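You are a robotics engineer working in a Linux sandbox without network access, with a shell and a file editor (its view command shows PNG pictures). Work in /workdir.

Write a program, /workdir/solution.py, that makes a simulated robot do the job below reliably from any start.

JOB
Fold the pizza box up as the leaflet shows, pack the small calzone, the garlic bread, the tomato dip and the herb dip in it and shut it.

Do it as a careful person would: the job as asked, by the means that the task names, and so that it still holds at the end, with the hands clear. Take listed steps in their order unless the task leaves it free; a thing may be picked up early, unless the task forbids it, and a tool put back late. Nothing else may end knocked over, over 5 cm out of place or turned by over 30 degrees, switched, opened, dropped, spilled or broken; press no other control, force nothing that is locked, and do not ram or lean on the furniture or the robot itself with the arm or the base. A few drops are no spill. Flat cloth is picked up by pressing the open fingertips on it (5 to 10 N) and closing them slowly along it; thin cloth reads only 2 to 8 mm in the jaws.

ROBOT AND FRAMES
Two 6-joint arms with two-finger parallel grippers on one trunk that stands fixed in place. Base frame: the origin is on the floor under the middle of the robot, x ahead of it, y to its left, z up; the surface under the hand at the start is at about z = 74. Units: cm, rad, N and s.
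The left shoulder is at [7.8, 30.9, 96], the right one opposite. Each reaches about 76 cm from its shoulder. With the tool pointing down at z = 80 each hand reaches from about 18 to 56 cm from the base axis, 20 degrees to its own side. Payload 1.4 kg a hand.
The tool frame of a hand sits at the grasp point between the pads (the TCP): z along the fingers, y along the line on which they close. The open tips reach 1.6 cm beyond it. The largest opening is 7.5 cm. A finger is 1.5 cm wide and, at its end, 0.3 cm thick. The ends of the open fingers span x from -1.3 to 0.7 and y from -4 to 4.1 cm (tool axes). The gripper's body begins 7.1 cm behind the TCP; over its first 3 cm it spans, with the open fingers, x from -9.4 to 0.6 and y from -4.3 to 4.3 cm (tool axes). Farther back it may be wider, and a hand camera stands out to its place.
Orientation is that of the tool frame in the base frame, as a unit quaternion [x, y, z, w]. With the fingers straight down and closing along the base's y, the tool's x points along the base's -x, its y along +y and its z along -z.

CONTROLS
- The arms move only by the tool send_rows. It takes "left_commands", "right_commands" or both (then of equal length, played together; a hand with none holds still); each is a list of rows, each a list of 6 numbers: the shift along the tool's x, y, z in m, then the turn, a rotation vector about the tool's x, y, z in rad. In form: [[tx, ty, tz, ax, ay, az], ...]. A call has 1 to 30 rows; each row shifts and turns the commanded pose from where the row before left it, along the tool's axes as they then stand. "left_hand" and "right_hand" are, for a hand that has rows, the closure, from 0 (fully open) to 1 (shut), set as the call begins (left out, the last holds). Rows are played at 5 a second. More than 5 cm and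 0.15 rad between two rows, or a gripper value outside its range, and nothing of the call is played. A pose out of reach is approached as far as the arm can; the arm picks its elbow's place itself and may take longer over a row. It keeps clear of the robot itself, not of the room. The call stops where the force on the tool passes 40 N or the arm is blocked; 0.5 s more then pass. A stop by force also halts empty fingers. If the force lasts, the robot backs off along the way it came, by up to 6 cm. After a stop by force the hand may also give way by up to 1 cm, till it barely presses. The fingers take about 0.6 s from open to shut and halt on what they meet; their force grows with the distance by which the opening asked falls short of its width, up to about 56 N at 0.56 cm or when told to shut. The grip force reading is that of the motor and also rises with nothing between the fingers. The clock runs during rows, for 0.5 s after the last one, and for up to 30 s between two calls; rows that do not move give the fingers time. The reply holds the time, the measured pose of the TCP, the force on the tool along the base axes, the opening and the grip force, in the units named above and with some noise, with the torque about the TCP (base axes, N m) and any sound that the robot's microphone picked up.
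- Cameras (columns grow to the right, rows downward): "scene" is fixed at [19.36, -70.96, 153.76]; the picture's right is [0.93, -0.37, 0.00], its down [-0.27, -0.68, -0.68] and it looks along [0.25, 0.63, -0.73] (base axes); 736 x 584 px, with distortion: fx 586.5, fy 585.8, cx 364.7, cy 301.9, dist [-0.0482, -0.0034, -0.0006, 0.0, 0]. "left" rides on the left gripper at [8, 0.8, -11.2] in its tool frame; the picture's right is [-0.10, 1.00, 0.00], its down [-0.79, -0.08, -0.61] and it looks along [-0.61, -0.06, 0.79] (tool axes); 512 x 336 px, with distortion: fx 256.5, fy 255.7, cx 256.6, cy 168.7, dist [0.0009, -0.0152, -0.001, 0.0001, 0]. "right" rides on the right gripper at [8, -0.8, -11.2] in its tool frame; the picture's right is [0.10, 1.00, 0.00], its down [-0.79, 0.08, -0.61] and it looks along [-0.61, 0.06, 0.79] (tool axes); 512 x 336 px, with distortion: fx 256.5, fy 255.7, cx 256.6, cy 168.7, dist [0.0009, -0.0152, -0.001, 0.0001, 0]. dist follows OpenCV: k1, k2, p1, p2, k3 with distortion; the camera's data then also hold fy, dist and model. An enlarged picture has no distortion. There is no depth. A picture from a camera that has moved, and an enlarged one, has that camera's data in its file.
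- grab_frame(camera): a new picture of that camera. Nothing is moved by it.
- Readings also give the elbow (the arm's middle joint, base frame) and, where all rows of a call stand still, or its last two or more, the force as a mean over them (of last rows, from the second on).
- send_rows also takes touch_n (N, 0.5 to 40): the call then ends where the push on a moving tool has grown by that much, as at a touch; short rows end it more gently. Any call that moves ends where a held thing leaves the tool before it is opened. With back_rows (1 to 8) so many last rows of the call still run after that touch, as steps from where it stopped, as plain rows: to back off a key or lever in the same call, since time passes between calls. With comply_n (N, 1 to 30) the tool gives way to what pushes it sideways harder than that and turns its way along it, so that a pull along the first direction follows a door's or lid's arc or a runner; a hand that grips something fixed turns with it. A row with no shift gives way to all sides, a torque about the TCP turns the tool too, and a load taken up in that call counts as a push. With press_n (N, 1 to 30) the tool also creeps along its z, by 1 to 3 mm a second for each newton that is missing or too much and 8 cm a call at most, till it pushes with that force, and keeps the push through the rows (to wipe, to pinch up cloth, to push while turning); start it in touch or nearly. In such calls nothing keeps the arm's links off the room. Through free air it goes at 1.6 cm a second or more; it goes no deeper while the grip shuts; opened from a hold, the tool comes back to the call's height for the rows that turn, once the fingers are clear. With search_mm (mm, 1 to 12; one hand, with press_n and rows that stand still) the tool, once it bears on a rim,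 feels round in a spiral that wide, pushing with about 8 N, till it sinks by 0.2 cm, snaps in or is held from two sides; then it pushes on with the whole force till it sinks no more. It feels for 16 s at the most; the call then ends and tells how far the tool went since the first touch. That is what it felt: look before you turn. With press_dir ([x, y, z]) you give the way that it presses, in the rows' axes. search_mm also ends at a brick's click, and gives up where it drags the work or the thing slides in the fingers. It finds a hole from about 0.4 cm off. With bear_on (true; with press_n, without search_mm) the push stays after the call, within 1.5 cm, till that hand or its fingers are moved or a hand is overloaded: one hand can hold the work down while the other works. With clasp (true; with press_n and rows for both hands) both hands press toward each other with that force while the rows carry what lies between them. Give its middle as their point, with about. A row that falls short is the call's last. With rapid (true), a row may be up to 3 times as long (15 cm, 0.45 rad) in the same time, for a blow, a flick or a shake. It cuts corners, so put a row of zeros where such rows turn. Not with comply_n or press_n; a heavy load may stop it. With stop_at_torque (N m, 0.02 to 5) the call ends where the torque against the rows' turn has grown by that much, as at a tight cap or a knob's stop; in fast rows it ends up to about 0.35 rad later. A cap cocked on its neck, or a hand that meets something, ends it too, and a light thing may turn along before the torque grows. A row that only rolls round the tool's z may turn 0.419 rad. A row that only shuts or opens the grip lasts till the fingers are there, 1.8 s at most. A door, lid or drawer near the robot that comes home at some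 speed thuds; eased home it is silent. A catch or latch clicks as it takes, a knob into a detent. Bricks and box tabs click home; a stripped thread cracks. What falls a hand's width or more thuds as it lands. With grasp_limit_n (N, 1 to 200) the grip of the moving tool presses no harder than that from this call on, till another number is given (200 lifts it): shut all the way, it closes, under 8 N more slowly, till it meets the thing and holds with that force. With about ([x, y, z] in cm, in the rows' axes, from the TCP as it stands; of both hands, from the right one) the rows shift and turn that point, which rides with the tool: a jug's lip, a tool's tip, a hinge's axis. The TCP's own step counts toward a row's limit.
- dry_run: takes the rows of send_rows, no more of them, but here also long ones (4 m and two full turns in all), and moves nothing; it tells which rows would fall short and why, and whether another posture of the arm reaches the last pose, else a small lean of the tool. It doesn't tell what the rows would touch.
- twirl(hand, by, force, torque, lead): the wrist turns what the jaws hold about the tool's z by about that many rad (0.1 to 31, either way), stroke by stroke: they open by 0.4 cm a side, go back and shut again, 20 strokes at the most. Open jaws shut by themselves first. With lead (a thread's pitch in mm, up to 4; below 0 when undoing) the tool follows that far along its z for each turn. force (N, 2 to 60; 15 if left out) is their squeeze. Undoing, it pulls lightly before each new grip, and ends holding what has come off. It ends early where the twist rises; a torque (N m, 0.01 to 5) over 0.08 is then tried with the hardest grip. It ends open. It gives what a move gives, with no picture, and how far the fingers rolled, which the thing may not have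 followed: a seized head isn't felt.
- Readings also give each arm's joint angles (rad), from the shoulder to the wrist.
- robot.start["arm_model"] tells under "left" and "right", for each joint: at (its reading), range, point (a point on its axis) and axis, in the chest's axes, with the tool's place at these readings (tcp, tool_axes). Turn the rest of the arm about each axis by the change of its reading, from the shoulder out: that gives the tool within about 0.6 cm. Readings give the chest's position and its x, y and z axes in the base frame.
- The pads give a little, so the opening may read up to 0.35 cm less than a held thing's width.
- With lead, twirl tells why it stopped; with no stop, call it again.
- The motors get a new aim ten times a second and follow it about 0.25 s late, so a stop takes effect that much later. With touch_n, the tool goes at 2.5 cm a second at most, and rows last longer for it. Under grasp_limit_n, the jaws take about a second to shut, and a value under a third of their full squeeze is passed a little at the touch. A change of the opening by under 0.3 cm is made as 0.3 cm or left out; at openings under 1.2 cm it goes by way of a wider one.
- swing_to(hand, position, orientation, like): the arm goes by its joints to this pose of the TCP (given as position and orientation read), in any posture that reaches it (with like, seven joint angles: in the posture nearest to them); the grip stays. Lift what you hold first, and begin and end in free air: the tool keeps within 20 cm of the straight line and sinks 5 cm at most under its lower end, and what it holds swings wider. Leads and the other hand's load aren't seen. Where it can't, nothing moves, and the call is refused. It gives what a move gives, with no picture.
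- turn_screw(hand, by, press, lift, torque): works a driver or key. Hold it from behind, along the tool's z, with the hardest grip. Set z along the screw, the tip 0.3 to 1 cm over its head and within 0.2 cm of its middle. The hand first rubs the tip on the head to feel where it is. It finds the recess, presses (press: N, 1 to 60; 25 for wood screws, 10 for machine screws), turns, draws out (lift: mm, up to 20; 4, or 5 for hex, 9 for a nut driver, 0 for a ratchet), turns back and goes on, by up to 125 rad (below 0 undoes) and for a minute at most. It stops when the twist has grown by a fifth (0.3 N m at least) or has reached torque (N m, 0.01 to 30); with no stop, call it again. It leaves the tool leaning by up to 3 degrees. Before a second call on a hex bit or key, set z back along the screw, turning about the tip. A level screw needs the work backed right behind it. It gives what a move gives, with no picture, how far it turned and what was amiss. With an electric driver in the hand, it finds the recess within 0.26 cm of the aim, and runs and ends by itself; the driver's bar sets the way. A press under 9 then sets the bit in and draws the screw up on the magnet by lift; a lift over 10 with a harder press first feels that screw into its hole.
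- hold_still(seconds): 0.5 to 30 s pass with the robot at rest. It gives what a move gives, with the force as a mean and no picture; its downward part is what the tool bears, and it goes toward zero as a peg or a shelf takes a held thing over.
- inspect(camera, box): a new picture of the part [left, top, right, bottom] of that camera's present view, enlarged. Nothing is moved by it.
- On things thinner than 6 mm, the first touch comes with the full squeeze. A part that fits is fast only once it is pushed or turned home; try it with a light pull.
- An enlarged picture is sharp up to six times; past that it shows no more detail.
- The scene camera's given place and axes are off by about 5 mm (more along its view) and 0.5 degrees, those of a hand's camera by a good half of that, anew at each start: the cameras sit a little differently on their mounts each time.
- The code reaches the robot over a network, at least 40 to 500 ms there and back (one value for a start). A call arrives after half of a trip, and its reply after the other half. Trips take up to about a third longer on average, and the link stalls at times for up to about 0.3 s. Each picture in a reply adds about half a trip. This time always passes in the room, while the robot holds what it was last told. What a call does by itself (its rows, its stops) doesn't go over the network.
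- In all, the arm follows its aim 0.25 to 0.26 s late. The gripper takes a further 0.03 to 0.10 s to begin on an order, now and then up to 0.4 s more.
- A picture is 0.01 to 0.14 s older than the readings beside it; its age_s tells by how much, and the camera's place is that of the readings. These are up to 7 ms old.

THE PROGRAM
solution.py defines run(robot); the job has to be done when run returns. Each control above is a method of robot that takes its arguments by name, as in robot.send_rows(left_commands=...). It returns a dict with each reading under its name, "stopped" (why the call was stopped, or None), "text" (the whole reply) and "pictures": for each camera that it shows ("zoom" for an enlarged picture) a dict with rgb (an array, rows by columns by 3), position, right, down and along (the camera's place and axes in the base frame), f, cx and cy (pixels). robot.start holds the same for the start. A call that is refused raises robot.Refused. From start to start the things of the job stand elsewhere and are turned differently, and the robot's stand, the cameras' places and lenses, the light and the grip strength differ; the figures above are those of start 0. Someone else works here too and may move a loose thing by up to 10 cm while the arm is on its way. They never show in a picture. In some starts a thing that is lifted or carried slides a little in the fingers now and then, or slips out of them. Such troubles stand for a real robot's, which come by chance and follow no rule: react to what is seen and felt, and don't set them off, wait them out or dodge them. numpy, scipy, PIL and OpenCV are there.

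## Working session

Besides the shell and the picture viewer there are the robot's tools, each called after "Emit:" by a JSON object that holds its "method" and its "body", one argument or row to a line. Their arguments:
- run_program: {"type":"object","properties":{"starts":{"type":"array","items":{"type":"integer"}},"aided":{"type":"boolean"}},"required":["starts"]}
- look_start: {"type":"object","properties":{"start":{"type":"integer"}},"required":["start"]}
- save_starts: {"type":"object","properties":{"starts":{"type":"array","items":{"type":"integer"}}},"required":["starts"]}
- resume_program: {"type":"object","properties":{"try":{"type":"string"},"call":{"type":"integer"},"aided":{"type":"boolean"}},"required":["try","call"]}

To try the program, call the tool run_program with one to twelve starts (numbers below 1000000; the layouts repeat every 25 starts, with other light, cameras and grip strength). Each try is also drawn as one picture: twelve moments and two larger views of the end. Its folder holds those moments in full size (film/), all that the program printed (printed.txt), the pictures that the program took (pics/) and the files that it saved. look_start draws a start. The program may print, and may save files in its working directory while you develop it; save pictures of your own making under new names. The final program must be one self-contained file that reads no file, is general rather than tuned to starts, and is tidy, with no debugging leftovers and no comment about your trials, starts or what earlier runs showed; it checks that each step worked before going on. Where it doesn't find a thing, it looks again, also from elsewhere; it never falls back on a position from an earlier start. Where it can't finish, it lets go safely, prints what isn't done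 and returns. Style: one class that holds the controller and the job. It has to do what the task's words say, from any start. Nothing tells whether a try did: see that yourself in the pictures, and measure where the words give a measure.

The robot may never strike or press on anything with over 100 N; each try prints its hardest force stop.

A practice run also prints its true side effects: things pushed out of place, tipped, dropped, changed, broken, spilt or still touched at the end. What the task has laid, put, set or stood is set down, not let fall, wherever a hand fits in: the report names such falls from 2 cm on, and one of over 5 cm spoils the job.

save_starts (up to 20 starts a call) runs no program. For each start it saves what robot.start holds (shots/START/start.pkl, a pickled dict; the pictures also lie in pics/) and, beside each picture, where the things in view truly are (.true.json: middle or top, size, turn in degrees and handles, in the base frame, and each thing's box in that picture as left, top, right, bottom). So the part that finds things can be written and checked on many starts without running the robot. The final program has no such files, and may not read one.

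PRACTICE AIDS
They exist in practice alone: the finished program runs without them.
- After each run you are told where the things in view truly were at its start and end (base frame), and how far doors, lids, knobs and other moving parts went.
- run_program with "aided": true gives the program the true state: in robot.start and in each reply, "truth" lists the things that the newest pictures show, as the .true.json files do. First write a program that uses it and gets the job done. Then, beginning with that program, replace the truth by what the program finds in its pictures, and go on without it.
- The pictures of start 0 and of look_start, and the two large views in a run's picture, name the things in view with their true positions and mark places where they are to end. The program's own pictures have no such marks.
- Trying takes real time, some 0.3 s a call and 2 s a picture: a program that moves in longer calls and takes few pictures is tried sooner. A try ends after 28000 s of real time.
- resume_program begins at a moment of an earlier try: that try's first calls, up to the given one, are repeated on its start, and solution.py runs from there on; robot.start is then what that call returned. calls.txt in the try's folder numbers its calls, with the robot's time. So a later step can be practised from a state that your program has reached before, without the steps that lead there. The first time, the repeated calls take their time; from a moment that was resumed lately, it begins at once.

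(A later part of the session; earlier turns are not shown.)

```bash
cd /workdir && cat src/a_geom.py src/c_motion.py
```

```text
"""Folds the pizza box, packs it and shuts it. Lengths in cm, angles in degrees, joints in rad."""
import contextlib
import functools
import itertools
import re
from types import SimpleNamespace

import cv2
import numpy as np
from scipy.optimize import least_squares
from scipy.sparse.csgraph import dijkstra
from scipy.spatial.distance import cdist
from scipy.spatial.transform import Rotation

HANDS = ('left', 'right')
OTHER = {'left': 'right', 'right': 'left'}
TABLE = 74.0
EX, EY, UP = np.eye(3)


# ---------------------------------------------------------------- poses (4 x 4 matrices)

def vec(*values):
    return np.array(values, float)


def unit(v):
    return v / np.linalg.norm(v, axis=-1, keepdims=True)


def cos(degrees):
    return np.cos(np.radians(degrees))


def sin(degrees):
    return np.sin(np.radians(degrees))


def shift(*offset):
    pose = np.eye(4)
    pose[:3, 3] = np.ravel(offset)
    return pose


def spin(rotvec, about=(0, 0, 0)):
    """The turn by one or many rotation vectors (rad) about a point."""
    pose = np.tile(np.eye(4), np.shape(rotvec)[:-1] + (1, 1))
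    pose[..., :3, :3] = Rotation.from_rotvec(rotvec).as_matrix()
    pose[..., :3, 3] = about - pose[..., :3, :3] @ about
    return pose


def turn(axis, degrees, about=(0, 0, 0)):
    return spin(np.radians(degrees) * axis, about)


def rotvec_of(pose):
    return Rotation.from_matrix(pose[..., :3, :3]).as_rotvec()


def apply(pose, points):
    return np.asarray(points) @ pose[:3, :3].T + pose[:3, 3]


def on_table(x, y, yaw=0.0):
    return shift(x, y, TABLE) @ turn(UP, yaw)


def table_grid(low, high, cell):
    return np.dstack(np.meshgrid(*map(np.arange, low, high, (cell, cell)), TABLE, indexing='ij'))


def yaw_of(pose):
    return np.degrees(np.arctan2(pose[1, 0], pose[0, 0]))


def apart(a, b):
    """How far two poses lie apart on the table."""
    return np.linalg.norm((a - b)[:2, 3])


def difference(a, b):
    """Shift and rotation vector, in the base axes, that lead from pose a to pose b."""
    return np.concatenate([b[..., :3, 3] - a[..., :3, 3], rotvec_of(b @ np.linalg.inv(a))], -1)


def nudge(pose, step):
    return shift(step[:3]) @ spin(step[3:], pose[:3, 3]) @ pose


# ---------------------------------------------------------------- the arms

JOINTS = [0, 1, 3, 4, 5, 6]  # the third of the seven readings is no joint
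STIFFNESS = vec(80, 80, 80, 10, 10, 10) * 100  # N cm per rad
FRICTION = vec(5.8, 7.8, 10, 17.5, 15.5, 12.2) / 1000  # how far a moving joint trails its aim
LOAD_FRICTION = vec(0, 2.2, 1.5, 3, 3, 0) / 1000  # and how much more for each N m that it bears
DRAG = vec(0, 0, 0, .4, .4, .4)  # by how many rows a joint lags behind the first three
# The usual shift and tilt of each joint and of the camera's mount, and the sag of joints 2 to 5.
FLAWS = np.r_[np.repeat([.6, .008] + [.15, .006] * 5 + [.3, .006], 3), .003, .003, .015, .015]
PLAY = np.diag(np.repeat([.05, .0025], 3) ** 2)  # the variance that such flaws do not explain
EYE = vec(8, 0, -11.2)  # a hand's camera in the tool frame
SIGHT = unit(vec(-.38, 0, .92))  # its line of sight to where the fingers are not in the way
TIP = 1.6  # the fingertips lie this far beyond the TCP
RAIL = vec(-8.3, 0, -8.2)  # the bar on which the fingers slide
OPEN = 7.5
# The hand as balls in the tool frame: x, z, radius for a finger; x, y, z, radius for the rest.
FINGER_BALLS = vec(
    (0, 1.3, .3), (0, .5, .35), (-1.2, .5, .35), (0, -.5, .4), (-1.2, -.5, .4), (-2.4, -.5, .4),
    (-.1, -1.8, .65), (-1.8, -1.8, .65), (-3.5, -1.8, .65),
    (-.3, -3.2, .95), (-2.2, -3.2, .95), (-4, -3.2, .95), (-5.7, -3.5, .95),
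    (-.5, -5, 1.4), (-2.5, -5, 1.4), (-4.5, -5, 1.4), (-6.7, -4.7, 1.4), (-8.8, -4.8, 1.4))
PALM_BALLS = vec(
    *[(x, y, -7.5, 1.7) for x in (-8, -5.6, -3.2, -.8) for y in (-3, 0, 3)],
    *[(-4.4, 0, z, 3.1) for z in (-10.5, -13.5, -16.5)], (-8.3, 0, -10.5, 2),
    (1, 0, -11.7, 1), (3.3, 0, -11.7, 1), (5.6, 0, -11.7, 1), (8.6, 0, -11.7, 2.4))


def arm_from(model, chest):
    """The geometry of an arm from its entry in arm_model."""
    arm = SimpleNamespace(at=np.array(model['at'])[JOINTS], tool=shift(model['tcp'] + chest))
    arm.low, arm.high = np.array(model['range'])[JOINTS].T
    point = arm.point = np.array(model['point'])[JOINTS] + chest
    axis = arm.axis = unit(np.array(model['axis'])[JOINTS])
    arm.tool[:3, :3] = Rotation.from_matrix(np.transpose(model['tool_axes'])).as_matrix()
    wrist = point[4] + axis[4] * ((point[5] - point[4]) @ axis[4])
    arm.wrist = apply(np.linalg.inv(arm.tool), wrist)
    set_flaws(arm, np.zeros(len(FLAWS)))
    fore = apply(spin(axis[2] * .24), unit(point[3] - point[2]))
    out = unit(point[4] - wrist)
    rods = [(1, point[1], point[2], 4.3, 7),
            (1, point[2] - 1.5 * axis[2], point[2] + 1.5 * axis[2], 5, 2),
            (2, point[3] - 21 * fore, point[3] - 18 * fore, 5, 2),
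            (2, point[3] - 15 * fore, point[3], 3.8, 6),
            (2, point[3] - 1.5 * axis[2], point[3] + 1.5 * axis[2], 3.9, 2),
            (3, wrist + 4.5 * out, wrist + 7.5 * out, 3.8, 2),
            (3, (point[3] + point[4]) / 2, point[4], 3.8, 1)]
    arm.ball_link = [link for link, _, _, _, count in rods for _ in range(count)]
    arm.balls = vec(*[(*p, r) for _, a, b, r, count in rods for p in np.linspace(a, b, count)])
    arm.load, arm.contact = np.zeros((0, 4)), TIP * UP
    return arm


def set_flaws(arm, shares):
    """Sets how the real arm differs from its model, in shares of the usual flaws."""
    joints, mount, arm.sag = np.split(shares * FLAWS, (36, 42))
    arm.mount = nudge(shift(EYE), mount) @ shift(-EYE)
    arm.flaws = [shift(offset) @ spin(tilt + 4 * axis * (axis @ tilt), point)
                 for (offset, tilt), axis, point in zip(joints.reshape(6, 2, 3), arm.axis, arm.point)]


def links(arm, q, flawed=False):
    """For each row of joint angles, how the six links have moved from the model's posture."""
    q = np.atleast_2d(q)
    pose, poses = np.eye(4), []
    for i in range(6):
        if flawed:
            pose = pose @ arm.flaws[i]
        pose = pose @ spin(np.outer(q[:, i] - arm.at[i], arm.axis[i]), arm.point[i])
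        poses.append(pose)
    return np.stack(poses, 1)


def joint_lines(arm, q):
    """Points and axes of the joints, and the pose of the tool."""
    moved = links(arm, q)
    points = np.einsum('nkij,kj->nki', moved[..., :3, :3], arm.point) + moved[..., :3, 3]
    return points, np.einsum('nkij,kj->nki', moved[..., :3, :3], arm.axis), moved[:, 5] @ arm.tool


def jacobian(arm, q, at=(0, 0, 0)):
    points, axes, tool = joint_lines(arm, q)
    place = tool[:, :3, :3] @ at + tool[:, :3, 3]
    return np.concatenate([np.cross(axes, place[:, None] - points), axes], -1).swapaxes(1, 2)


def weight_torques(arm, q):
    """The torque of the arm's own weight on joints 2 to 5 (N m)."""
    points, axes, tool = joint_lines(arm, q)
    hand = (2 * points[:, 5:] + tool[:, None, :3, 3]) / 3
    middles = np.concatenate([(points[:, 1:5] + points[:, 2:6]) / 2, hand], 1)
    masses = np.triu(np.ones((4, 5))) * vec(1.3, 1, .45, .4, .7)
    levers = masses @ middles - masses.sum(1)[:, None] * points[:, 1:5]
    return .098 * np.sum(np.cross(levers, -UP) * axes[:, 1:5], -1)


def friction(arm, q):
    return FRICTION + LOAD_FRICTION * np.pad(abs(weight_torques(arm, q)), ((0, 0), (1, 1)))


def strain(arm, q, forces):
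    """How far the joints' aims have to lie beyond them for a force at the hand's contact."""
    return np.sum(jacobian(arm, q, arm.contact)[:, :3] * np.asarray(forces)[..., None], 1) / STIFFNESS


def read_pose(arm, q):
    """The tool's pose as the robot reckons it."""
    return links(arm, q)[:, 5] @ arm.tool


def true_pose(arm, q):
    """The tool's pose with the flaws that the cameras have shown."""
    q = np.array(q, ndmin=2)
    q[:, 1:5] += weight_torques(arm, q) * arm.sag
    return links(arm, q, flawed=True)[:, 5] @ arm.tool


def solve(arm, poses):
    """Joint angles of the flawless arm for tool poses, and the reach that is left over."""
    poses = np.concatenate([[arm.tool], np.reshape(poses, (-1, 4, 4))])
    x, y, z = poses[:, :3, 0], poses[:, :3, 1], poses[:, :3, 2]
    wrist = poses[:, :3, :3] @ arm.wrist + poses[:, :3, 3] - arm.point[0]
    outward = unit(wrist * (1, 1, 0))
    across = np.cross(UP, outward)
    fifth = unit(np.cross(z, across))

    def flat(v, ahead=outward):
        return np.sum(v * ahead, -1) + 1j * v[..., 2]

    shoulder, elbow, fourth = flat(arm.point[1:4] - arm.point[0], outward[0])
    pitch = flat(fifth) / flat(fifth)[0]
    span = flat(wrist) + (fourth - flat(wrist)[0]) * pitch - shoulder
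    upper, fore, length = abs(elbow - shoulder), abs(fourth - elbow), abs(span)
    rise = np.angle(span) + np.arccos(
        np.clip((upper ** 2 + length ** 2 - fore ** 2) / (2 * upper * length), -1, 1))
    slope = np.angle(span - upper * np.exp(1j * rise))
    q = np.stack([
        np.arctan2(outward[:, 1], outward[:, 0]) * arm.axis[0, 2],
        -rise, rise - slope, slope - np.angle(pitch),
        np.arcsin(np.sum(z * across, 1)) * np.sign(arm.axis[4] @ fifth[0]),
        np.arctan2(np.sum(fifth * y, 1), -np.sum(fifth * x, 1)) * np.sign(arm.axis[5] @ z[0])], 1)
    return q[1:] - q[0] + arm.at, (upper + fore - length)[1:]


def solve_true(arm, poses):
    """Joint readings at which the real arm has its tool at these poses."""
    poses = np.reshape(poses, (-1, 4, 4))
    q = solve(arm, poses)[0]
    weight = vec(1, 1, 1, 15, 15, 15)[:, None]
    for _ in range(6):
        miss = difference(true_pose(arm, q), poses)[..., None] * weight
        slope = (jacobian(arm, q) * weight).swapaxes(1, 2)
        step = np.linalg.solve(slope @ slope.swapaxes(1, 2) + .5 * np.eye(6), slope @ miss)
        q = np.clip(q + step[..., 0].clip(-.2, .2), arm.low + .01, arm.high - .01)
    if abs(miss).max() > 1:
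        raise RuntimeError('a pose is out of reach')
    return q


def balls(arm, q, width):
    """The arm as balls: their middles for each posture, their radii and the room each likes."""
    x, z, radius = FINGER_BALLS.T
    fingers = [np.c_[x, side * (width / 2 + .8 * radius), z, radius] for side in (1, -1)]
    hand = np.vstack([PALM_BALLS, *fingers, arm.load])
    middles = np.vstack([arm.balls[:, :3], apply(arm.tool, hand[:, :3])])
    moved = links(arm, q)[:, arm.ball_link + [5] * len(hand)]
    behind = np.r_[np.full(len(arm.balls), 99), TIP - hand[:, 2]]
    behind[len(behind) - len(arm.load):] = 99
    return SimpleNamespace(
        middle=np.einsum('nkij,kj->nki', moved[..., :3, :3], middles) + moved[..., :3, 3],
        radius=np.r_[arm.balls[:, 3], hand[:, 3]], room=(behind / 4).clip(.5, 3), at_tip=behind < TIP)


def claimed(arm, pose, force, width):
    """The room that a pushing arm takes up: the robot also keeps the commanded poses apart."""
    q = solve(arm, pose)[0]
    return balls(arm, np.vstack([q, q + strain(arm, q, force)]), width)


def block(pose, low, high):
    """An obstacle: a cuboid between two corners, given in the frame of a pose."""
    return np.linalg.inv(pose @ shift(np.add(low, high) / 2)), np.subtract(high, low) / 2


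def block_distance(solid, points):
    beyond = np.abs(apply(solid[0], points)) - solid[1]
    return np.sqrt(np.square(np.maximum(beyond, 0)).sum(-1))


def finger_pose(point, tilt=0.0, lean=0.0, roll=0.0, width=0.0):
    """A tool pointing down with the tip of its -y finger at a point, closing along y.

    tilt swings the fingertips toward +y, lean toward -x, and roll turns the hand round them.
    """
    axes = np.eye(4)
    axes[:3, :3] = Rotation.from_euler('XYZ', (tilt, lean + 180, -roll), degrees=True).as_matrix()
    return shift(point + width / 2 * vec(0, cos(tilt), sin(tilt)) - TIP * axes[:3, 2]) @ axes


UPRIGHT_FINGERS = [finger_pose(1.9 * UP, *angles) for angles in itertools.product(
    range(-30, 31, 15), range(-30, 31, 15), range(0, 360, 30))]


# ---------------------------------------------------------------- the box

CARD = .27


def box_panels():
    """The flat blank: origin in the middle of the base, y toward the lid, z up."""
    panels = {}

    def add(name, parent, pivot, outward, corners):
        corners = np.c_[corners, np.full(len(corners), CARD / 2)]
        pivot, outward = vec(*pivot, CARD / 2), vec(*outward, 0)
        hinge = shift(pivot)
        hinge[:3, :2] = np.transpose([np.cross(UP, outward), -outward])
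        panels[name] = SimpleNamespace(parent=parent, hinge=hinge, corners=corners,
                                       length=((corners - pivot) @ outward).max())

    def both(*half):
        return list(half) + [(-x, y) for x, y in reversed(half)]

    add('base', None, (0, 0), (0, -1), both((9.65, -10.18), (9.65, 10.17)))
    add('front', 'base', (0, -10.18), (0, -1), both((9.8, -15.05), (9.8, -10.18)))
    add('top', 'front', (0, -15.05), (0, -1), both((9.36, -15.75), (9.4, -15.05)))
    add('inner', 'top', (0, -15.75), (0, -1), both(
        (3.55, -20.4), (3.75, -20.7), (6.85, -20.7), (7.08, -20.4), (9.05, -20.4), (9.36, -15.75)))
    add('back', 'base', (0, 10.17), (0, 1), both((9.68, 10.17), (9.68, 15.04)))
    add('lid', 'back', (0, 15.04), (0, 1), both((9.27, 15.04), (9.27, 34.36)))
    add('flap', 'lid', (0, 34.36), (0, 1), both((8.72, 34.36), (7.55, 38.57)))
    for name, s in (('left', -1), ('right', 1)):
        side, flip = name + ' side', vec(s, 1)
        add(side, 'base', (9.65 * s, 0), (s, 0),
            flip * [(9.65, -9.82), (14.52, -9.82), (14.52, 9.82), (9.65, 9.82)])
        add(name + ' front ear', side, (12.17 * s, -9.82), (0, -1), flip * [
            (9.98, -15.77), (13.25, -15.77), (14.35, -13.75), (14.35, -9.82), (9.98, -9.82)])
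        add(name + ' back ear', side, (12.17 * s, 9.82), (0, 1), flip * [
            (9.98, 9.82), (14.35, 9.82), (14.35, 13.5), (13.28, 15.53), (9.98, 15.53)])
        add(name + ' wing', 'lid', (9.2 * s, 26.3), (s, 0), flip * [
            (9.2, 15.75), (10.1, 16.05), (10.95, 16.7), (11.7, 17.6), (12.4, 18.7), (13.3, 20.35),
            (13.3, 32.25), (9.2, 33.75)])
    return panels


PANELS = box_panels()


def panel_poses(box, folds):
    """For each panel, the pose that takes the flat blank's coordinates to where it stands."""
    poses = {None: box}
    for name, panel in PANELS.items():
        crease = turn(panel.hinge[:3, 0], -folds.get(name, 0), panel.hinge[:3, 3])
        poses[name] = poses[panel.parent] @ crease
    return poses


def polar(along, angle, radius):
    """A point of a panel folded by an angle, in the frame of its hinge (y points inward)."""
    return vec(along, -radius * cos(angle), radius * sin(angle))


FRONT = ('front', 'top', 'inner', 'left front ear', 'right front ear')
SIDES = ('left side', 'right side')
BACK_EARS = ('left back ear', 'right back ear')
LID = ('back', 'lid', 'flap', 'left wing', 'right wing')
# Rolling the inner wall in: y and z of the inner fingertip, tilt, opening, and force in y and z.
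# HOOK creases the wall's top, TUCK takes the inner wall down, RETUCK one that has sprung open.
< truncated lines 358-498 >
...)])
            for hand, arm in self.arms.items() if hand in aims}
        steps = {hand: np.linalg.inv(p[:-1]) @ p[1:] for hand, p in poses.items()}
        parts = np.max([np.maximum(np.linalg.norm(s[:, :3, 3], axis=1) / 4.9,
                                   np.linalg.norm(rotvec_of(s), axis=1) / .148)
                        for s in steps.values()], 0).astype(int) + 1
        rows = {hand: [np.r_[apply(spin(-w * k / n), step[:3, 3]) / 100, w] / n
                       for step, w, n in zip(s, rotvec_of(s), parts) for k in range(n)]
                for hand, s in steps.items()}
        for first in range(0, parts.sum(), 30):
            batch = {hand + '_commands': np.array(r[first:first + 30]).tolist()
                     for hand, r in rows.items()}
            if 'fall short' in self.call('dry_run', **batch)['text']:
                self.break_off(aims, 'a move is out of reach')
            grips = {hand + '_hand': 1 - self.arms[hand].width / OPEN for hand in aims}
            reply = self.call('send_rows', **batch, **grips, **settings)
            for hand, arm in self.arms.items():
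                for row in rows.get(hand, [])[first:first + 30]:
                    arm.command = arm.command @ shift(100 * row[:3]) @ spin(row[3:])
            self.heed_stop(reply)
            slip = re.search(r'row (\d+).*left the tool', reply['stopped'] or '')
            if slip:
                played = np.searchsorted(parts.cumsum(), first + int(slip[1]))
                return self.send({hand: aims[hand][played:] if hand in aims else self.staying(hand)
                                  for hand in HANDS}, **settings)
            if reply['stopped']:
                self.break_off(HANDS, 'a move was stopped')

    def wait(self, seconds):
        if self.heed_stop(self.call('hold_still', seconds=seconds)):
            self.break_off(HANDS, 'a hand was overloaded')

    def heed_stop(self, reply):
        """A stop makes the measured pose the commanded one."""
        for hand, arm in self.arms.items():
            if reply['stopped'] or hand + ' hand out of reach' in reply['text']:
                arm.command, arm.checks = read_pose(arm, self.joints(hand))[0], .3
        return reply['stopped']

    def break_off(self, hands, why):
        """After a move that was not played out, goes on from where the arms are."""
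        for hand in hands:
            self.slacken(hand)
        raise RuntimeError(why)

    def slacken(self, hand):
        arm = self.arms[hand]
        arm.goal, arm.contact = self.joints(hand), TIP * UP
        arm.lead, arm.force = np.zeros(6), np.zeros(3)

    def aims(self, hand, goals, forces):
        """Joint aims that lead the goals by the joints' friction and by the force to be given."""
        arm = self.arms[hand]
        if abs(goals[-1] - arm.goal).max() > .01:
            goals, forces = [*goals, goals[-1], goals[-1]], [*forces, forces[-1], forces[-1]]
        aims = []
        for goal, trailing in zip(goals, friction(arm, goals)):
            step, arm.goal = goal - arm.goal, goal
            arm.lead = np.clip(arm.lead + step / .002, -1, 1)
            arm.trim = arm.trim * np.exp(-abs(step) / .05) * (arm.trim * arm.lead > 0)
            aims.append(goal + arm.lead * trailing + arm.trim + DRAG * step)
        arm.force = forces[-1]
        return aims + strain(arm, goals, forces)

    def check_command(self, hand):
        """A stop shifts the commanded pose unreported; in free air the joints show where it lies."""
        arm, q = self.arms[hand], self.joints(hand)
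        arm.checks = min(arm.checks + 1, 12)
        shown = read_pose(arm, q + .9 * arm.lead * friction(arm, q))[0]
        arm.command = nudge(arm.command, difference(arm.command, shown) / arm.checks)

    def staying(self, hand, rows=1):
        arm = self.arms[hand]
        return self.aims(hand, [arm.goal] * rows, [arm.force] * rows)

    def course(self, hand, poses, force=None, width=None, pace=1.5):
        """Aims for straight lines through poses, pushing with one force or with one at each."""
        arm = self.arms[hand]
        poses = np.concatenate([[self.goal(hand)], np.reshape(poses, (-1, 4, 4))])
        forces = np.tile(arm.force, (len(poses), 1))
        if force is not None:
            forces[1:] = force
        if width is not None:
            arm.width = width
        way, pushes = [], []
        for k, step in enumerate(difference(poses[:-1], poses[1:])):
            change = forces[k + 1] - forces[k]
            size = max(np.linalg.norm(step * (1, 1, 1, 14, 14, 14)) / pace, abs(change).max() / 6)
            for share in np.linspace(0, 1, int(size) + 2)[1:]:
                way.append(nudge(poses[k], step * share))
                pushes.append(forces[k] + change * share)
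        return self.aims(hand, solve_true(arm, way), pushes)

    def follow(self, hand, poses, force=None, width=None, pace=1.5):
        self.send({hand: self.course(hand, poses, force, width, pace)})

    def together(self, ways):
        """Moves both hands in step, each through its own row of poses."""
        self.send({hand: self.aims(hand, solve_true(self.arms[hand], poses), np.zeros((len(poses), 3)))
                   for hand, poses in ways.items()})

    def push(self, hand, force):
        self.follow(hand, self.goal(hand), force)

    def grip(self, hand, width, rows=2, **settings):
        """Sets the opening and returns what it comes to."""
        self.arms[hand].width = width
        self.send({hand: self.staying(hand, rows)}, **settings)
        return self.reading[hand + '_grip_width']

    def pinch(self, hand, squeeze=200, rows=3):
        """Shuts the hand with at most that force, and returns the width of what it holds."""
        return self.grip(hand, 0, rows, grasp_limit_n=squeeze)

    def release(self, hand, width=OPEN):
        """Lets the arm go slack where it is, so that it does not jump, and opens the hand."""
        self.slacken(hand)
        self.grip(hand, self.arms[hand].width, rows=1)
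        self.grip(hand, width, grasp_limit_n=200)

    def back_off(self, hand, distance):
        self.follow(hand, self.goal(hand) @ shift(0, 0, -distance), 0)

    def settle(self, hand, within=.15):
        """Works the joints that friction holds off their goals closer to them."""
        arm = self.arms[hand]
        levers = jacobian(arm, arm.goal)[0, :3]
        for _ in range(4):
            miss = arm.goal - self.joints(hand)
            if not within < np.linalg.norm(levers @ miss) < 2.5:
                break
            matters = abs(miss) * np.linalg.norm(levers, axis=0).clip(10) > within / 2
            led = np.sign(miss) * arm.lead > .8
            arm.trim = arm.trim + matters * led * .9 * miss.clip(-.025, .025)
            arm.lead = np.where(matters & ~led, .85 * np.sign(miss), arm.lead)
            self.grip(hand, arm.width, rows=1)

    # ------------------------------------------------------------ planning

    def solids(self, without=(), box=None, **folds):
        """All that the arms have to keep clear of."""
        named = dict(self.things)
        if self.box is not None:
            poses = panel_poses(self.box if box is None else box, {**self.folds, **folds})
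            for name, panel in PANELS.items():
                named[name] = block(poses[name], panel.corners.min(0) - CARD / 2 * UP,
                                    panel.corners.max(0) + CARD / 2 * UP)
        return [TABLE_TOP] + [solid for name, solid in named.items() if name not in without]

    def gaps(self, hand, q, width, solids):
        """The arm's balls in some postures, their gaps to the solids, and the joints' play."""
        arm = self.arms[hand]
        body = balls(arm, q, width)
        gap = np.min([block_distance(solid, body.middle) for solid in solids], 0)
        for solid in ROBOT_BODY:
            gap[:, 5:] = np.minimum(gap[:, 5:], block_distance(solid, body.middle[:, 5:]))
        wrist = len(arm.balls)
        to_upper_arm = np.linalg.norm(body.middle[:, wrist:, None] - body.middle[:, None, :6:2], axis=3).min(2)
        gap[:, wrist:] = np.minimum(gap[:, wrist:], to_upper_arm - 6)
        return body, gap - body.radius, np.minimum(q - arm.low, arm.high - q).min(1)

    def rate(self, hand, options, solids, frame=np.eye(4)):
        """The options, given in a frame, that the hand can carry out: the cheapest first."""
        arm = self.arms[hand]

        def reach(poses, margin):
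            q, spare = solve(arm, poses)
            q, spare = q.reshape(len(poses), -1, 6), spare.reshape(len(poses), -1).min(1)
            return q, spare, (spare > 8 * margin) & ((q > arm.low + margin) & (q < arm.high - margin)).all((1, 2))

        if not options:
            return []
        poses = frame @ np.array([way.poses for way in options])
        q, _, fits = reach(poses, 0)
        if not fits.any():
            return []
        options, poses, q = list(itertools.compress(options, fits)), poses[fits], q[fits].reshape(-1, 6)
        body, gaps, play = self.gaps(hand, q, options[0].width, solids)
        tight = np.maximum((1 - gaps / body.room)[:, ~body.at_tip].max(1), 1 - play / .4)
        q, spare, fits = reach(poses @ np.linalg.inv(true_pose(arm, q)).reshape(poses.shape) @ poses, .06)
        tight = np.maximum(tight.reshape(len(poses), -1).max(1), .8 - spare / 5)
        rated = []
        for k, middle in enumerate(np.split(body.middle, len(poses))):
            if fits[k] and tight[k] <= TOO_TIGHT:
                way = SimpleNamespace(**vars(options[k]), hand=hand, q=q[k])
                way.poses = poses[k]
                way.cost += tightness_cost(tight[k]) + self.variety * self.random.random()
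                way.body = SimpleNamespace(middle=middle, radius=body.radius)
                rated.append(way)
        return sorted(rated, key=lambda way: way.cost)

    @staticmethod
    def best_beside(ways, body):
        """The best of the rated ways, and its cost, with the other arm where body says."""
        cost, best = np.inf, None
        for way in ways:
            if way.cost >= cost:
                break
            total = way.cost + tightness_cost(crowding(way.body, body))
            if total < cost:
                cost, best = total, way
        return cost, best

    def best(self, hand, options, without=(), alone=False, frame=None):
        """The best of the options, given in the frame of the box, beside the other arm or alone."""
        ways = self.rate(hand, options, self.solids(without), self.box if frame is None else frame)
        cost, way = self.best_beside(ways, self.claim(OTHER[hand], alone))
        if cost > 25:
            raise RuntimeError('the %s hand cannot get at its work' % hand)
        way.cost = cost
        return way

    @staticmethod
    def best_chain(stages, body):
        """One rated pose from each stage, beside the other arm's body: the cost and the poses."""
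        if not all(stages):
            return np.inf, None
        costs, chains, last = np.zeros(1), [[]], None
        for ways in stages:
            q = np.array([way.q[0] for way in ways])
            moves = np.zeros((1, len(q))) if last is None else cdist(last, q, 'sqeuclidean')
            own = [way.cost + tightness_cost(crowding(way.body, body)) for way in ways]
            total = costs[:, None] + 2 * moves + 4 * moves ** 2 + own
            chains = [chains[k] + [way.poses[0]] for k, way in zip(total.argmin(0), ways)]
            costs, last = total.min(0), q
        return costs.min() / len(stages), np.array(chains[costs.argmin()])

    def body(self, hand):
        arm = self.arms[hand]
        return balls(arm, solve(arm, self.pose(hand))[0], self.reading[hand + '_grip_width'])

    def claim(self, hand, resting=False):
        arm = self.arms[hand]
        return claimed(arm, self.rest_pose(hand) if resting else self.goal(hand), arm.force, arm.width)

    def travel(self, hand, pose, width=None, without=()):
        """Takes the hand to a pose on a way that keeps clear of everything."""
        arm = self.arms[hand]
        widest = max(arm.width, width or 0)
        solids, other = self.solids(without), self.claim(OTHER[hand])

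        def tightness(q):
            body, gaps, play = self.gaps(hand, q, widest, solids)
            between = [cdist(body.middle.reshape(-1, 3), middle) - other.radius for middle in other.middle]
            gaps = np.minimum(gaps, np.min(between, (0, 2)).reshape(gaps.shape) - body.radius)
            return 1 - np.minimum(gaps.min(1) / 4, play / .3)

        def line(a, b, step):
            return np.linspace(a, b, int(abs(b - a).max() / step) + 2)[1:]

        if arm.force.any():
            self.push(hand, 0)
        ends = np.array([self.goal(hand), pose])
        aside = vec(3, arm.point[0, 1] / 3, 1)
        lifted = [shift(offset) @ ends for offset in (0 * UP, 4 * UP, 9 * UP, 15 * UP, aside)]
        nodes = solve(arm, np.concatenate(lifted + [[self.rest_pose(hand)]]))[0]
        nodes[2:] = nodes[2:].clip(arm.low + .25, arm.high - .25)
        at_ends = tightness(nodes[:2])
        for spread, allowed in ((.2, .3), (.35, .55), (.5, .8)):
            seeds = nodes[self.random.integers(0, 11, (2, 60))]
            share = self.random.random((60, 1))
            extra = seeds[0] * share + seeds[1] * (1 - share) + self.random.normal(0, spread, (60, 6))
            nodes = np.vstack([nodes, extra[tightness(extra) < allowed]])
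            weighted = nodes * (2, 2, 1.5, 1, 1, .5)
            lengths = cdist(weighted, weighted) + .05
            for _ in range(150):
                distance, before = dijkstra(lengths, indices=1, return_predecessors=True)
                if np.isinf(distance[0]):
                    break
                k, goals = 0, []
                while k != 1:
                    q = line(nodes[k], nodes[before[k]], .015)
                    near_end = (at_ends + .05 - cdist(q, nodes[:2])).max(1)
                    if np.any(tightness(q) > np.maximum(allowed, near_end)):
                        lengths[k, before[k]] = lengths[before[k], k] = np.inf
                        break
                    goals.extend(line(nodes[k], nodes[before[k]], .11))
                    k = before[k]
                else:
                    arm.width = arm.width if width is None else width
                    goals = solve_true(arm, read_pose(arm, goals))
                    self.send({hand: self.aims(hand, goals, np.zeros((len(goals), 3)))})
                    return self.check_command(hand)
        raise RuntimeError('the %s hand finds no way' % hand)

    def rest_pose(self, hand):
        y = self.arms[hand].point[0, 1]
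        return shift(29, 1.25 * y, TABLE + 19) @ turn(UP, -35 * np.sign(y)) @ finger_pose(0, lean=-10)

    def rest(self, hand):
        if np.linalg.norm(difference(self.goal(hand), self.rest_pose(hand))) > 1:
            self.travel(hand, self.rest_pose(hand))
```

```bash
cd /workdir && sed -n 326,532p src/f_steps.py
```

```text
            self.lift_off(self.front_hand)

    def stroke(self, table):
        """Leads the front hand through a table of places, openings and forces at the front wall."""
        way = self.roll_way(table, alone=False)
        self.travel(way.hand, way.poses[0], way.width)
        forces = np.array([self.box[:3, :3] @ (0, y, z) for *_, y, z in table])
        for width, rows in itertools.groupby(range(1, len(table)), lambda k: table[k][3]):
            rows = list(rows)
            self.follow(way.hand, way.poses[rows], forces[rows], width, pace=1)
        width = self.pinch(way.hand, rows=6)
        self.note('stroke', way.hand, pic=True)
        return width

    def close_roll(self):
        """Squeezes the rolled wall till its tabs stand over their slots."""
        hand = self.front_hand
        for _ in range(4):
            if self.reading[hand + '_grip_width'] < 1.1:
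                return
            self.release(hand, 1.5)
            self.follow(hand, shift(0, 0, TABLE + 2.2 - self.tip(hand)[2]) @ self.goal(hand))
            self.settle(hand, .4)
            self.pinch(hand, rows=6)
            self.note('closed', hand, pic=True)

    def seat_tabs(self):
        """The hand's rail presses on the rolled wall while the fingers lead its tabs into the slots."""
        hand = self.front_hand
        closing = (np.linalg.inv(self.box) @ self.pose(hand))[:3, 1]
        way = self.best(hand, [way for way in self.seat_options() if way.poses[0, :3, 1] @ closing > 0], FRONT)
        self.release(hand, 1.4)
        self.follow(hand, way.poses[0], pace=1)
        self.settle(hand, .3)
        self.note('leant', hand, pic=True)
        self.arms[hand].contact = RAIL
        for newtons, width in ((12, .95), (20, .85), (26, .75)):
            self.follow(hand, way.poses[1], -newtons * UP, 1.4, pace=.5)
            self.note('rail', hand, pic=True)
            self.grip(hand, width, rows=4)
            self.note('seat %.0f N' % self.reading[hand + '_finger_force'], hand, pic=True)
            self.pushes += 1
            if self.tabs_are_in():
                break
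        self.push(hand, 0)

    def tabs_are_in(self):
        """A click between two calls goes unheard, so a wall that stands after three pushes counts too."""
        return self.clicks >= 2 or self.pushes >= 3

    def look_at_front(self):
        square = dict.fromkeys(FRONT + SIDES, 90)
        if self.clicks < 2:
            self.look(self.front_hand, *FRONT[:3])
        else:
            self.folds.update(square)
            self.look(self.front_hand, 'front')
        if self.folds['front'] < 82:
            self.clicks = self.pushes = 0
        if self.tabs_are_in():
            self.folds.update(square)

    def crease_front(self):
        """Bends the front wall up against the ears, and slides the box to where it can be rolled."""
        self.raise_front()
        hand, hinge = self.front_hand, self.box @ self.hinge('front')
        self.follow(hand, turn(hinge[:3, 0], self.folds['front'] - 94, hinge[:3, 3]) @ self.held_at)
        self.wait(5)
        self.follow(hand, self.held_at)
        self.lift_off(self.rear_hand)
        self.bring((39, -5, 12), self.roll_way, lambda: self.roll_way(RETUCK), self.seat_way)
        self.rest(self.rear_hand)
        self.let_go(9)
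        self.folds['front'] = 52
        self.look(hand, 'front')

    def roll_front(self):
        """Raises the front wall, rolls the inner wall over the ears and seats its tabs."""
        hand = self.front_hand
        for _ in range(8):
            if self.folds['front'] > 82:
                self.press_wall_top()
            if self.tabs_are_in():
                return
            rolled = self.folds['top'] + self.folds['inner']
            if rolled < 28 and self.folds['front'] < 42:
                self.crease_front()
                continue
            table = HOOK if rolled < 28 else TUCK if rolled < 56 else RETUCK
            if not feasible(lambda: self.roll_way(table, alone=False)):
                self.lift_off(self.rear_hand)
            self.hold_down(*map(self.roll_options, {table, TUCK}), self.seat_options())
            width = self.stroke(table)
            if table == HOOK:
                self.release(hand)
                self.back_off(hand, 6)
                self.folds['top'] = 42
                self.look(hand, 'front', 'top')
                continue
            if .6 < width < 2.2 and self.tip(hand)[2] < TABLE + 3:
                self.close_roll()
                self.seat_tabs()
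            self.release(hand, 4)
            self.back_off(hand, 8)
            self.look_at_front()
        raise RuntimeError('the tabs do not go into their slots')

    def press_wall_top(self):
        """Presses the seated tabs fully home."""
        hand = self.front_hand
        if self.arms[self.rear_hand].force.any():
            self.lift_off(self.rear_hand)
        self.rest(self.rear_hand)
        way = self.best(hand, self.press_options([(0, -9.6)], 5.3, OPEN, (90, 270), 18), FRONT)
        self.travel(hand, way.poses[0], OPEN)
        self.follow(hand, shift(.7 * UP) @ way.poses[1])
        self.settle(hand)
        self.follow(hand, way.poses[1], pace=.5)
        for newtons in (10, 18, 26):
            self.push(hand, -newtons * UP)
        self.note('top', hand, pic=True)
        self.lift_off(hand)
        self.look_at_front()

    # ------------------------------------------------------------ creasing the lid

    def set_back_ears(self):
        """The back wall gets past the ears only if these stay square."""
        for name in BACK_EARS:
            for attempt in self.until({name: 87}):
                self.hold_front()
                way = self.bring((39, -3, 20), lambda: self.sweep_way(name, 158))
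                self.push(self.holder, -8 * UP)
                self.sweep(name, way, 10 + 5 * attempt)
                self.folds[name] = 90
                self.look(way.hand, name)

    def raise_lid(self):
        hand = self.rear_hand
        for _ in range(3):
            if self.hinge('flap')[2, 3] > 7:
                return
            self.hold_front()
            way = self.bring((43, -17, 19), self.lift_way, aloft=True)
            self.take_aloft(way)
            moves = way.moves
            down = [nudge(way.poses[1], difference(*way.poses[1:3]) * share) for share in np.linspace(0, 1, len(moves))]
            self.together({self.holder: moves[::-1] @ self.held_at, hand: down})
            self.push(self.holder, -10 * UP)
            self.follow(hand, way.poses[3:5], [self.box[:3, :3] @ polar(0, a, 2) for a in (115, 85)])
            self.wait(5)
            self.note('up', hand, pic=True)
            self.follow(hand, way.poses[[3, 5]], 0)
            self.release(hand)
            self.follow(hand, way.poses[6])
            self.folds.update(back=20, lid=20)
            self.look(hand, 'back', 'lid')
        raise RuntimeError('the lid does not stay up')

    def fold_wings(self):
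        hand = self.rear_hand
        for name, liked in ((self.far + ' wing', (43, -17, 19)), (self.near + ' wing', (44, -20, 17))):
            for attempt in self.until({name: 81}):
                self.raise_lid()
                self.hold_front()
                way = self.bring(liked, lambda: self.wing_way(name), aloft=True)
                self.take_aloft(way)
                self.push(self.holder, -8 * UP)
                self.follow(hand, way.poses[2:5])
                self.settle(hand, .3)
                self.wait(12 + 6 * attempt)
                self.note('over', hand, pic=True)
                self.follow(hand, way.poses[5])
                self.release(hand, 4)
                self.follow(hand, way.poses[6])
                self.back_off(hand, 2)
                self.follow(self.holder, self.held_at, pace=1)
                self.folds[name] = 88
                self.look(hand, 'back', 'lid', name)

    def fold_flap(self):
        hand = self.rear_hand
        for _ in self.until({'flap': 45}):
            self.raise_lid()
            self.hold_front()
            way = self.bring((40, -12, 13), self.flap_way, aloft=True)
            self.push(self.holder, -8 * UP)
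            self.travel(hand, way.poses[0], OPEN)
            self.follow(hand, way.poses[1])
            self.settle(hand, .3)
            self.take(hand)
            self.follow(hand, way.poses[2:4])
            self.settle(hand, .3)
            self.wait(8)
            self.note('over', hand, pic=True)
            self.follow(hand, way.poses[4:7])
            self.release(hand)
            self.follow(hand, way.poses[7])
            self.folds.update(back=10, lid=20, flap=58)
            self.look(hand, *LID[:3])
        self.hold_front()
        self.bring_for_shutting()
        self.let_go(6, 3)
        self.rest(hand)
        self.look(self.front_hand, 'back', 'lid')

    # ------------------------------------------------------------ packing
```

```bash
cd /workdir && sed -n 350,415p src/a_geom.py; sed -n 1,85p src/c_motion.py; diff tmp/src_072/a_geom.py src/a_geom.py
```

```text
FRONT = ('front', 'top', 'inner', 'left front ear', 'right front ear')
SIDES = ('left side', 'right side')
BACK_EARS = ('left back ear', 'right back ear')
LID = ('back', 'lid', 'flap', 'left wing', 'right wing')
# Rolling the inner wall in: y and z of the inner fingertip, tilt, opening, and force in y and z.
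# HOOK creases the wall's top, TUCK takes the inner wall down, RETUCK one that has sprung open.
HOOK = ((-10, 10, 25, 5.5, 0, 0), (-9.3, 4.3, 25, 5.5, 0, 0), (-5.9, 5.7, 25, 5.5, 0, 0),
        (-3, 7.8, 22, 5.5, 1.5, .5), (0, 8.5, 20, 5.5, 2, 0), (2, 8.3, 20, 5.5, 2.5, -.5),
        (3.3, 7.1, 20, 5.5, 2, -2), (3.7, 5.2, 20, 5.5, 1.5, -3), (3.7, 4.2, 14, 4.2, 2, -3),
        (3.2, 3.1, 7, 3.4, 2, -3), (2.3, 2.2, 0, 2.4, 2, -2), (1.2, 1.8, 0, 1.3, 2, 0))
TUCK = ((-4.5, 12, 20, 5.5, 0, 0), (-4, 8.2, 20, 5.5, 0, 0), (-2.7, 8.2, 20, 5.5, 1, 0),
        (.8, 8.2, 20, 5.5, 2, -.5), (3.3, 6.8, 15, 5.5, 3, -1.5), (4, 5.1, 10, 5.5, 1.6, -4),
        (3.8, 2.9, 5, 5.5, .7, -6), (3.7, 2.4, 3, 4.2, .7, -5), (3.1, 1.6, 0, 3.3, .7, -4),
        (2.2, 1, 0, 2.3, 1, -2), (.4, 1, 0, 0, 0, 0))
RETUCK = ((-3.6, 11.6, 56, 7.5, 0, 0), (-.3, 8.8, 56, 7.5, 0, 0), (2.1, 8.5, 56, 7.5, 2, -2),
          (3.9, 9, 56, 7.5, 3, -2.5), (4.1, 6.5, 42, 6, 3, -3), (3.95, 4.7, 27, 4.8, 2.5, -4),
          (3.8, 3.3, 12, 4.2, 1.5, -5), *TUCK[7:])
# Swinging the lid over: the angles of back wall and lid, how far from the flap's crease the
# fingertips push, their tilt, and force in y and z.
SWING = ((24, 30, 4.5, 60, -1, 0), (28, 36, 10, 60, -1, 0), (32, 36, 17.6, 60, -1.5, 0),
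         (55, 35, 17.1, 55, -3, 1.5), (77, 35, 16.2, 50, -4.5, 1.5), (88, 37, 15, 50, -4, -.5))
# The open hand astride the crease between the two: y and z of the fingertip at the back wall,
# its tilt, and force in y and z.
ASTRIDE = {'wide': (12.6, 6, 36, -3.5, -1), 'over': (11.9, 2.8, 56, -3, -2),
           'eased': (10.45, 2.7, 52, -2.5, -3), 'holding': (10.45, 2.7, 45, -1.5, -4),
           'home': (10.6, 2.6, 29, -1, -8)}
STRADDLE = 6.9
# Leading the flap in: the angles of lid and flap, and the push along the lid.
CRADLE = ((67, 80, 3), (67, 98, 4.5), (67, 114, 5.5), (67, 114, 5.5), (76, 114, 4.5), (84, 110, 3.5))


def flap_crease(back, lid):
    return panel_poses(np.eye(4), {'back': back, 'lid': lid})['lid'] @ PANELS['flap'].hinge


# ---------------------------------------------------------------- what goes into it

def oval(length, width, start=0, end=360):
    angles = np.linspace(start, end, 25)
    return np.c_[length / 2 * cos(angles), width / 2 * sin(angles), 0 * angles]


def dip(place, likeness):
    return SimpleNamespace(
        size=vec(4.8, 4.8, 2.9), outline=np.vstack([oval(4.7, 4.7), oval(3.9, 3.9)]), seen_at=2.9,
        round=True, yaws=[0], tilts=[0], squeeze=5.5, place=place, likeness=likeness)


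# An item is known by an outline, at a height, with a likeness in log(red/green) and log(green/blue).
ITEMS = {
    'calzone': SimpleNamespace(
        size=vec(10.4, 5.4, 3), outline=oval(8.8, 8.8, 0, 180) - 2.3 * EY, seen_at=1.3,
        round=False, yaws=range(0, 360, 4), tilts=(0, -10), squeeze=5, place=(-3.5, 3),
        likeness=lambda red, yellow: ramp(red, .26, .36) * ramp(yellow, .2, .3)),
    'garlic bread': SimpleNamespace(
        size=vec(10.4, 4.5, 2.4), outline=oval(10.6, 4.6), seen_at=1.5,
        round=False, yaws=range(0, 180, 4), tilts=(0, -10, 10), squeeze=5, place=(3.9, 3),
        likeness=lambda red, yellow: ramp(yellow - red, .14, .22) * ramp(red, 0, .06)),
    'tomato dip': dip((-5, -4.7), lambda red, yellow: ramp(red - yellow, .1, .4)),
    'herb dip': dip((5, -4.7), lambda red, yellow: ramp(-red, 0, .2))}
BOARD = SimpleNamespace(
    size=vec(27, 11.5, 1), outline=vec((-1, -1, 0), (1, -1, 0), (1, 1, 0), (-1, 1, 0)) * (13.5, 5.75, 0),
    seen_at=1, yaws=range(0, 180, 3), likeness=lambda red, yellow: ramp(red + yellow, .2, .42))

# ---------------------------------------------------------------- the controller and the job

ROBOT_BODY = [block(np.eye(4), (-10, -46, 83), (18.2, 46, 89.5)),
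              block(np.eye(4), (-8, -8, 0), (8, 8, 84)),
              block(np.eye(4), (-8, -4, 88), (3, 4, 160))]
TABLE_TOP = block(np.eye(4), (-200, -200, 0), (200, 200, TABLE))
TOO_TIGHT = .75  # 0 is ample room or play, 1 is a touch or a joint at its end


def option(poses, width=0.0, cost=0.0, **notes):
    """One way for a hand to do a step."""
    return SimpleNamespace(poses=np.array(poses), width=width, cost=cost, **notes)


def tightness_cost(tightness):
    return 6 * np.maximum(tightness, 0) ** 2 + 30 * (tightness > TOO_TIGHT)


def crowding(a, b):
    """How tight it gets between two arms, over all their postures."""
    gaps = cdist(a.middle.reshape(-1, 3), b.middle.reshape(-1, 3))
    gaps = gaps.reshape(len(a.middle), -1, len(b.middle), len(b.radius)).min((0, 2))
    return 1 - (gaps - a.radius[:, None] - b.radius).min() / 4


def feasible(*plans):
    try:
        return all(plan() for plan in plans)
    except RuntimeError:
        return False


class Job:
    def __init__(self, robot):
        self.robot = robot
        self.reading = robot.start
        self.cameras = {name: camera_of(picture) for name, picture in robot.start['pictures'].items()}
        self.arms = {}
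        chest = np.array(robot.start['chest position'])
        for hand in HANDS:
            arm = self.arms[hand] = arm_from(robot.start['arm_model'][hand], chest)
            arm.goal = self.joints(hand)
            arm.command, arm.checks = read_pose(arm, arm.goal)[0], 12
            arm.camera = np.linalg.inv(arm.command) @ self.cameras[hand].pose
            arm.lead, arm.trim, arm.force, arm.width = np.zeros(6), np.zeros(6), np.zeros(3), OPEN
        self.casts = dict.fromkeys(self.cameras, 0)
        self.scene_flaw = np.eye(4)
        self.box = None
        self.folds = dict.fromkeys(CREASES, 0.0)
        self.things, self.places = {}, {}
        self.bare_table, self.table_edge = None, None
        self.front_hand, self.rear_hand, self.near, self.far = None, None, None, None
        self.holder, self.held_at = None, None
        self.clicks, self.pushes, self.board_drawn = 0, 0, False
        self.random, self.variety = np.random.default_rng(0), 0

    # ------------------------------------------------------------ moving

    def joints(self, hand):
        return np.array(self.reading[hand + '_joint angles'])[JOINTS]

    def pose(self, hand):
        return true_pose(self.arms[hand], self.joints(hand))[0]

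    def tip(self, hand):
        return apply(self.pose(hand), TIP * UP)

    def goal(self, hand):
        return true_pose(self.arms[hand], self.arms[hand].goal)[0]

    def call(self, control, **arguments):
        reply = getattr(self.robot, control)(**arguments)
        if 'left_position' in reply:
            self.reading = reply
        self.clicks += str(reply.get('heard')).count('click')
        return reply

    def send(self, aims, **settings):
        """Sends the arms through these joint aims, with the fingers at their set widths."""
        count = np.arange(max(map(len, aims.values())))
        aims = {hand: rows.take(count, 0, mode='clip') for hand, rows in aims.items()}
        poses = {hand: np.concatenate([[arm.command], read_pose(
            arm, np.clip(aims[hand], arm.low + .003, arm.high - .003))])
            for hand, arm in self.arms.items() if hand in aims}
        steps = {hand: np.linalg.inv(p[:-1]) @ p[1:] for hand, p in poses.items()}
103a104
> RAIL = vec(-8.3, 0, -8.2)  # the bar on which the fingers slide
138c139
<     arm.load = np.zeros((0, 4))
---
>     arm.load, arm.contact = np.zeros((0, 4)), TIP * UP
190,191c191,192
<     """How far the joints' aims have to lie beyond them for a force at the fingertips."""
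<     return np.sum(jacobian(arm, q, TIP * UP)[:, :3] * np.asarray(forces)[..., None], 1) / STIFFNESS
---
>     """How far the joints' aims have to lie beyond them for a force at the hand's contact."""
>     return np.sum(jacobian(arm, q, arm.contact)[:, :3] * np.asarray(forces)[..., None], 1) / STIFFNESS
365,367c366,368
< RETUCK = ((-4.2, 12.2, 56, 6.5, 0, 0), (-.9, 9.4, 56, 6.5, 0, 0), (3.2, 9.7, 56, 6.5, 3, 0),
<           (3.2, 7.7, 46, 5.2, 3, -1), (3.7, 5.4, 27, 4.6, 2.5, -3), (3.7, 3.4, 14, 4.2, 1.5, -4),
<           *TUCK[8:])
---
> RETUCK = ((-3.6, 11.6, 56, 7.5, 0, 0), (-.3, 8.8, 56, 7.5, 0, 0), (2.1, 8.5, 56, 7.5, 2, -2),
>           (3.9, 9, 56, 7.5, 3, -2.5), (4.1, 6.5, 42, 6, 3, -3), (3.95, 4.7, 27, 4.8, 2.5, -4),
>           (3.8, 3.3, 12, 4.2, 1.5, -5), *TUCK[7:])
396c397
<         yaws=[0], tilts=[0], squeeze=6.5, place=place, likeness=likeness)
---
>         round=True, yaws=[0], tilts=[0], squeeze=5.5, place=place, likeness=likeness)
402,403c403,404
<         size=vec(10.4, 5.4, 3), outline=oval(8.8, 8.8, 0, 180) - 2.3 * EY, seen_at=2,
<         yaws=range(0, 360, 4), tilts=(0, -10), squeeze=5, place=(-3.5, 3),
---
>         size=vec(10.4, 5.4, 3), outline=oval(8.8, 8.8, 0, 180) - 2.3 * EY, seen_at=1.3,
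>         round=False, yaws=range(0, 360, 4), tilts=(0, -10), squeeze=5, place=(-3.5, 3),
407c408
<         yaws=range(0, 180, 4), tilts=(0, -10, 10), squeeze=5, place=(3.9, 3),
---
>         round=False, yaws=range(0, 180, 4), tilts=(0, -10, 10), squeeze=5, place=(3.9, 3),
```

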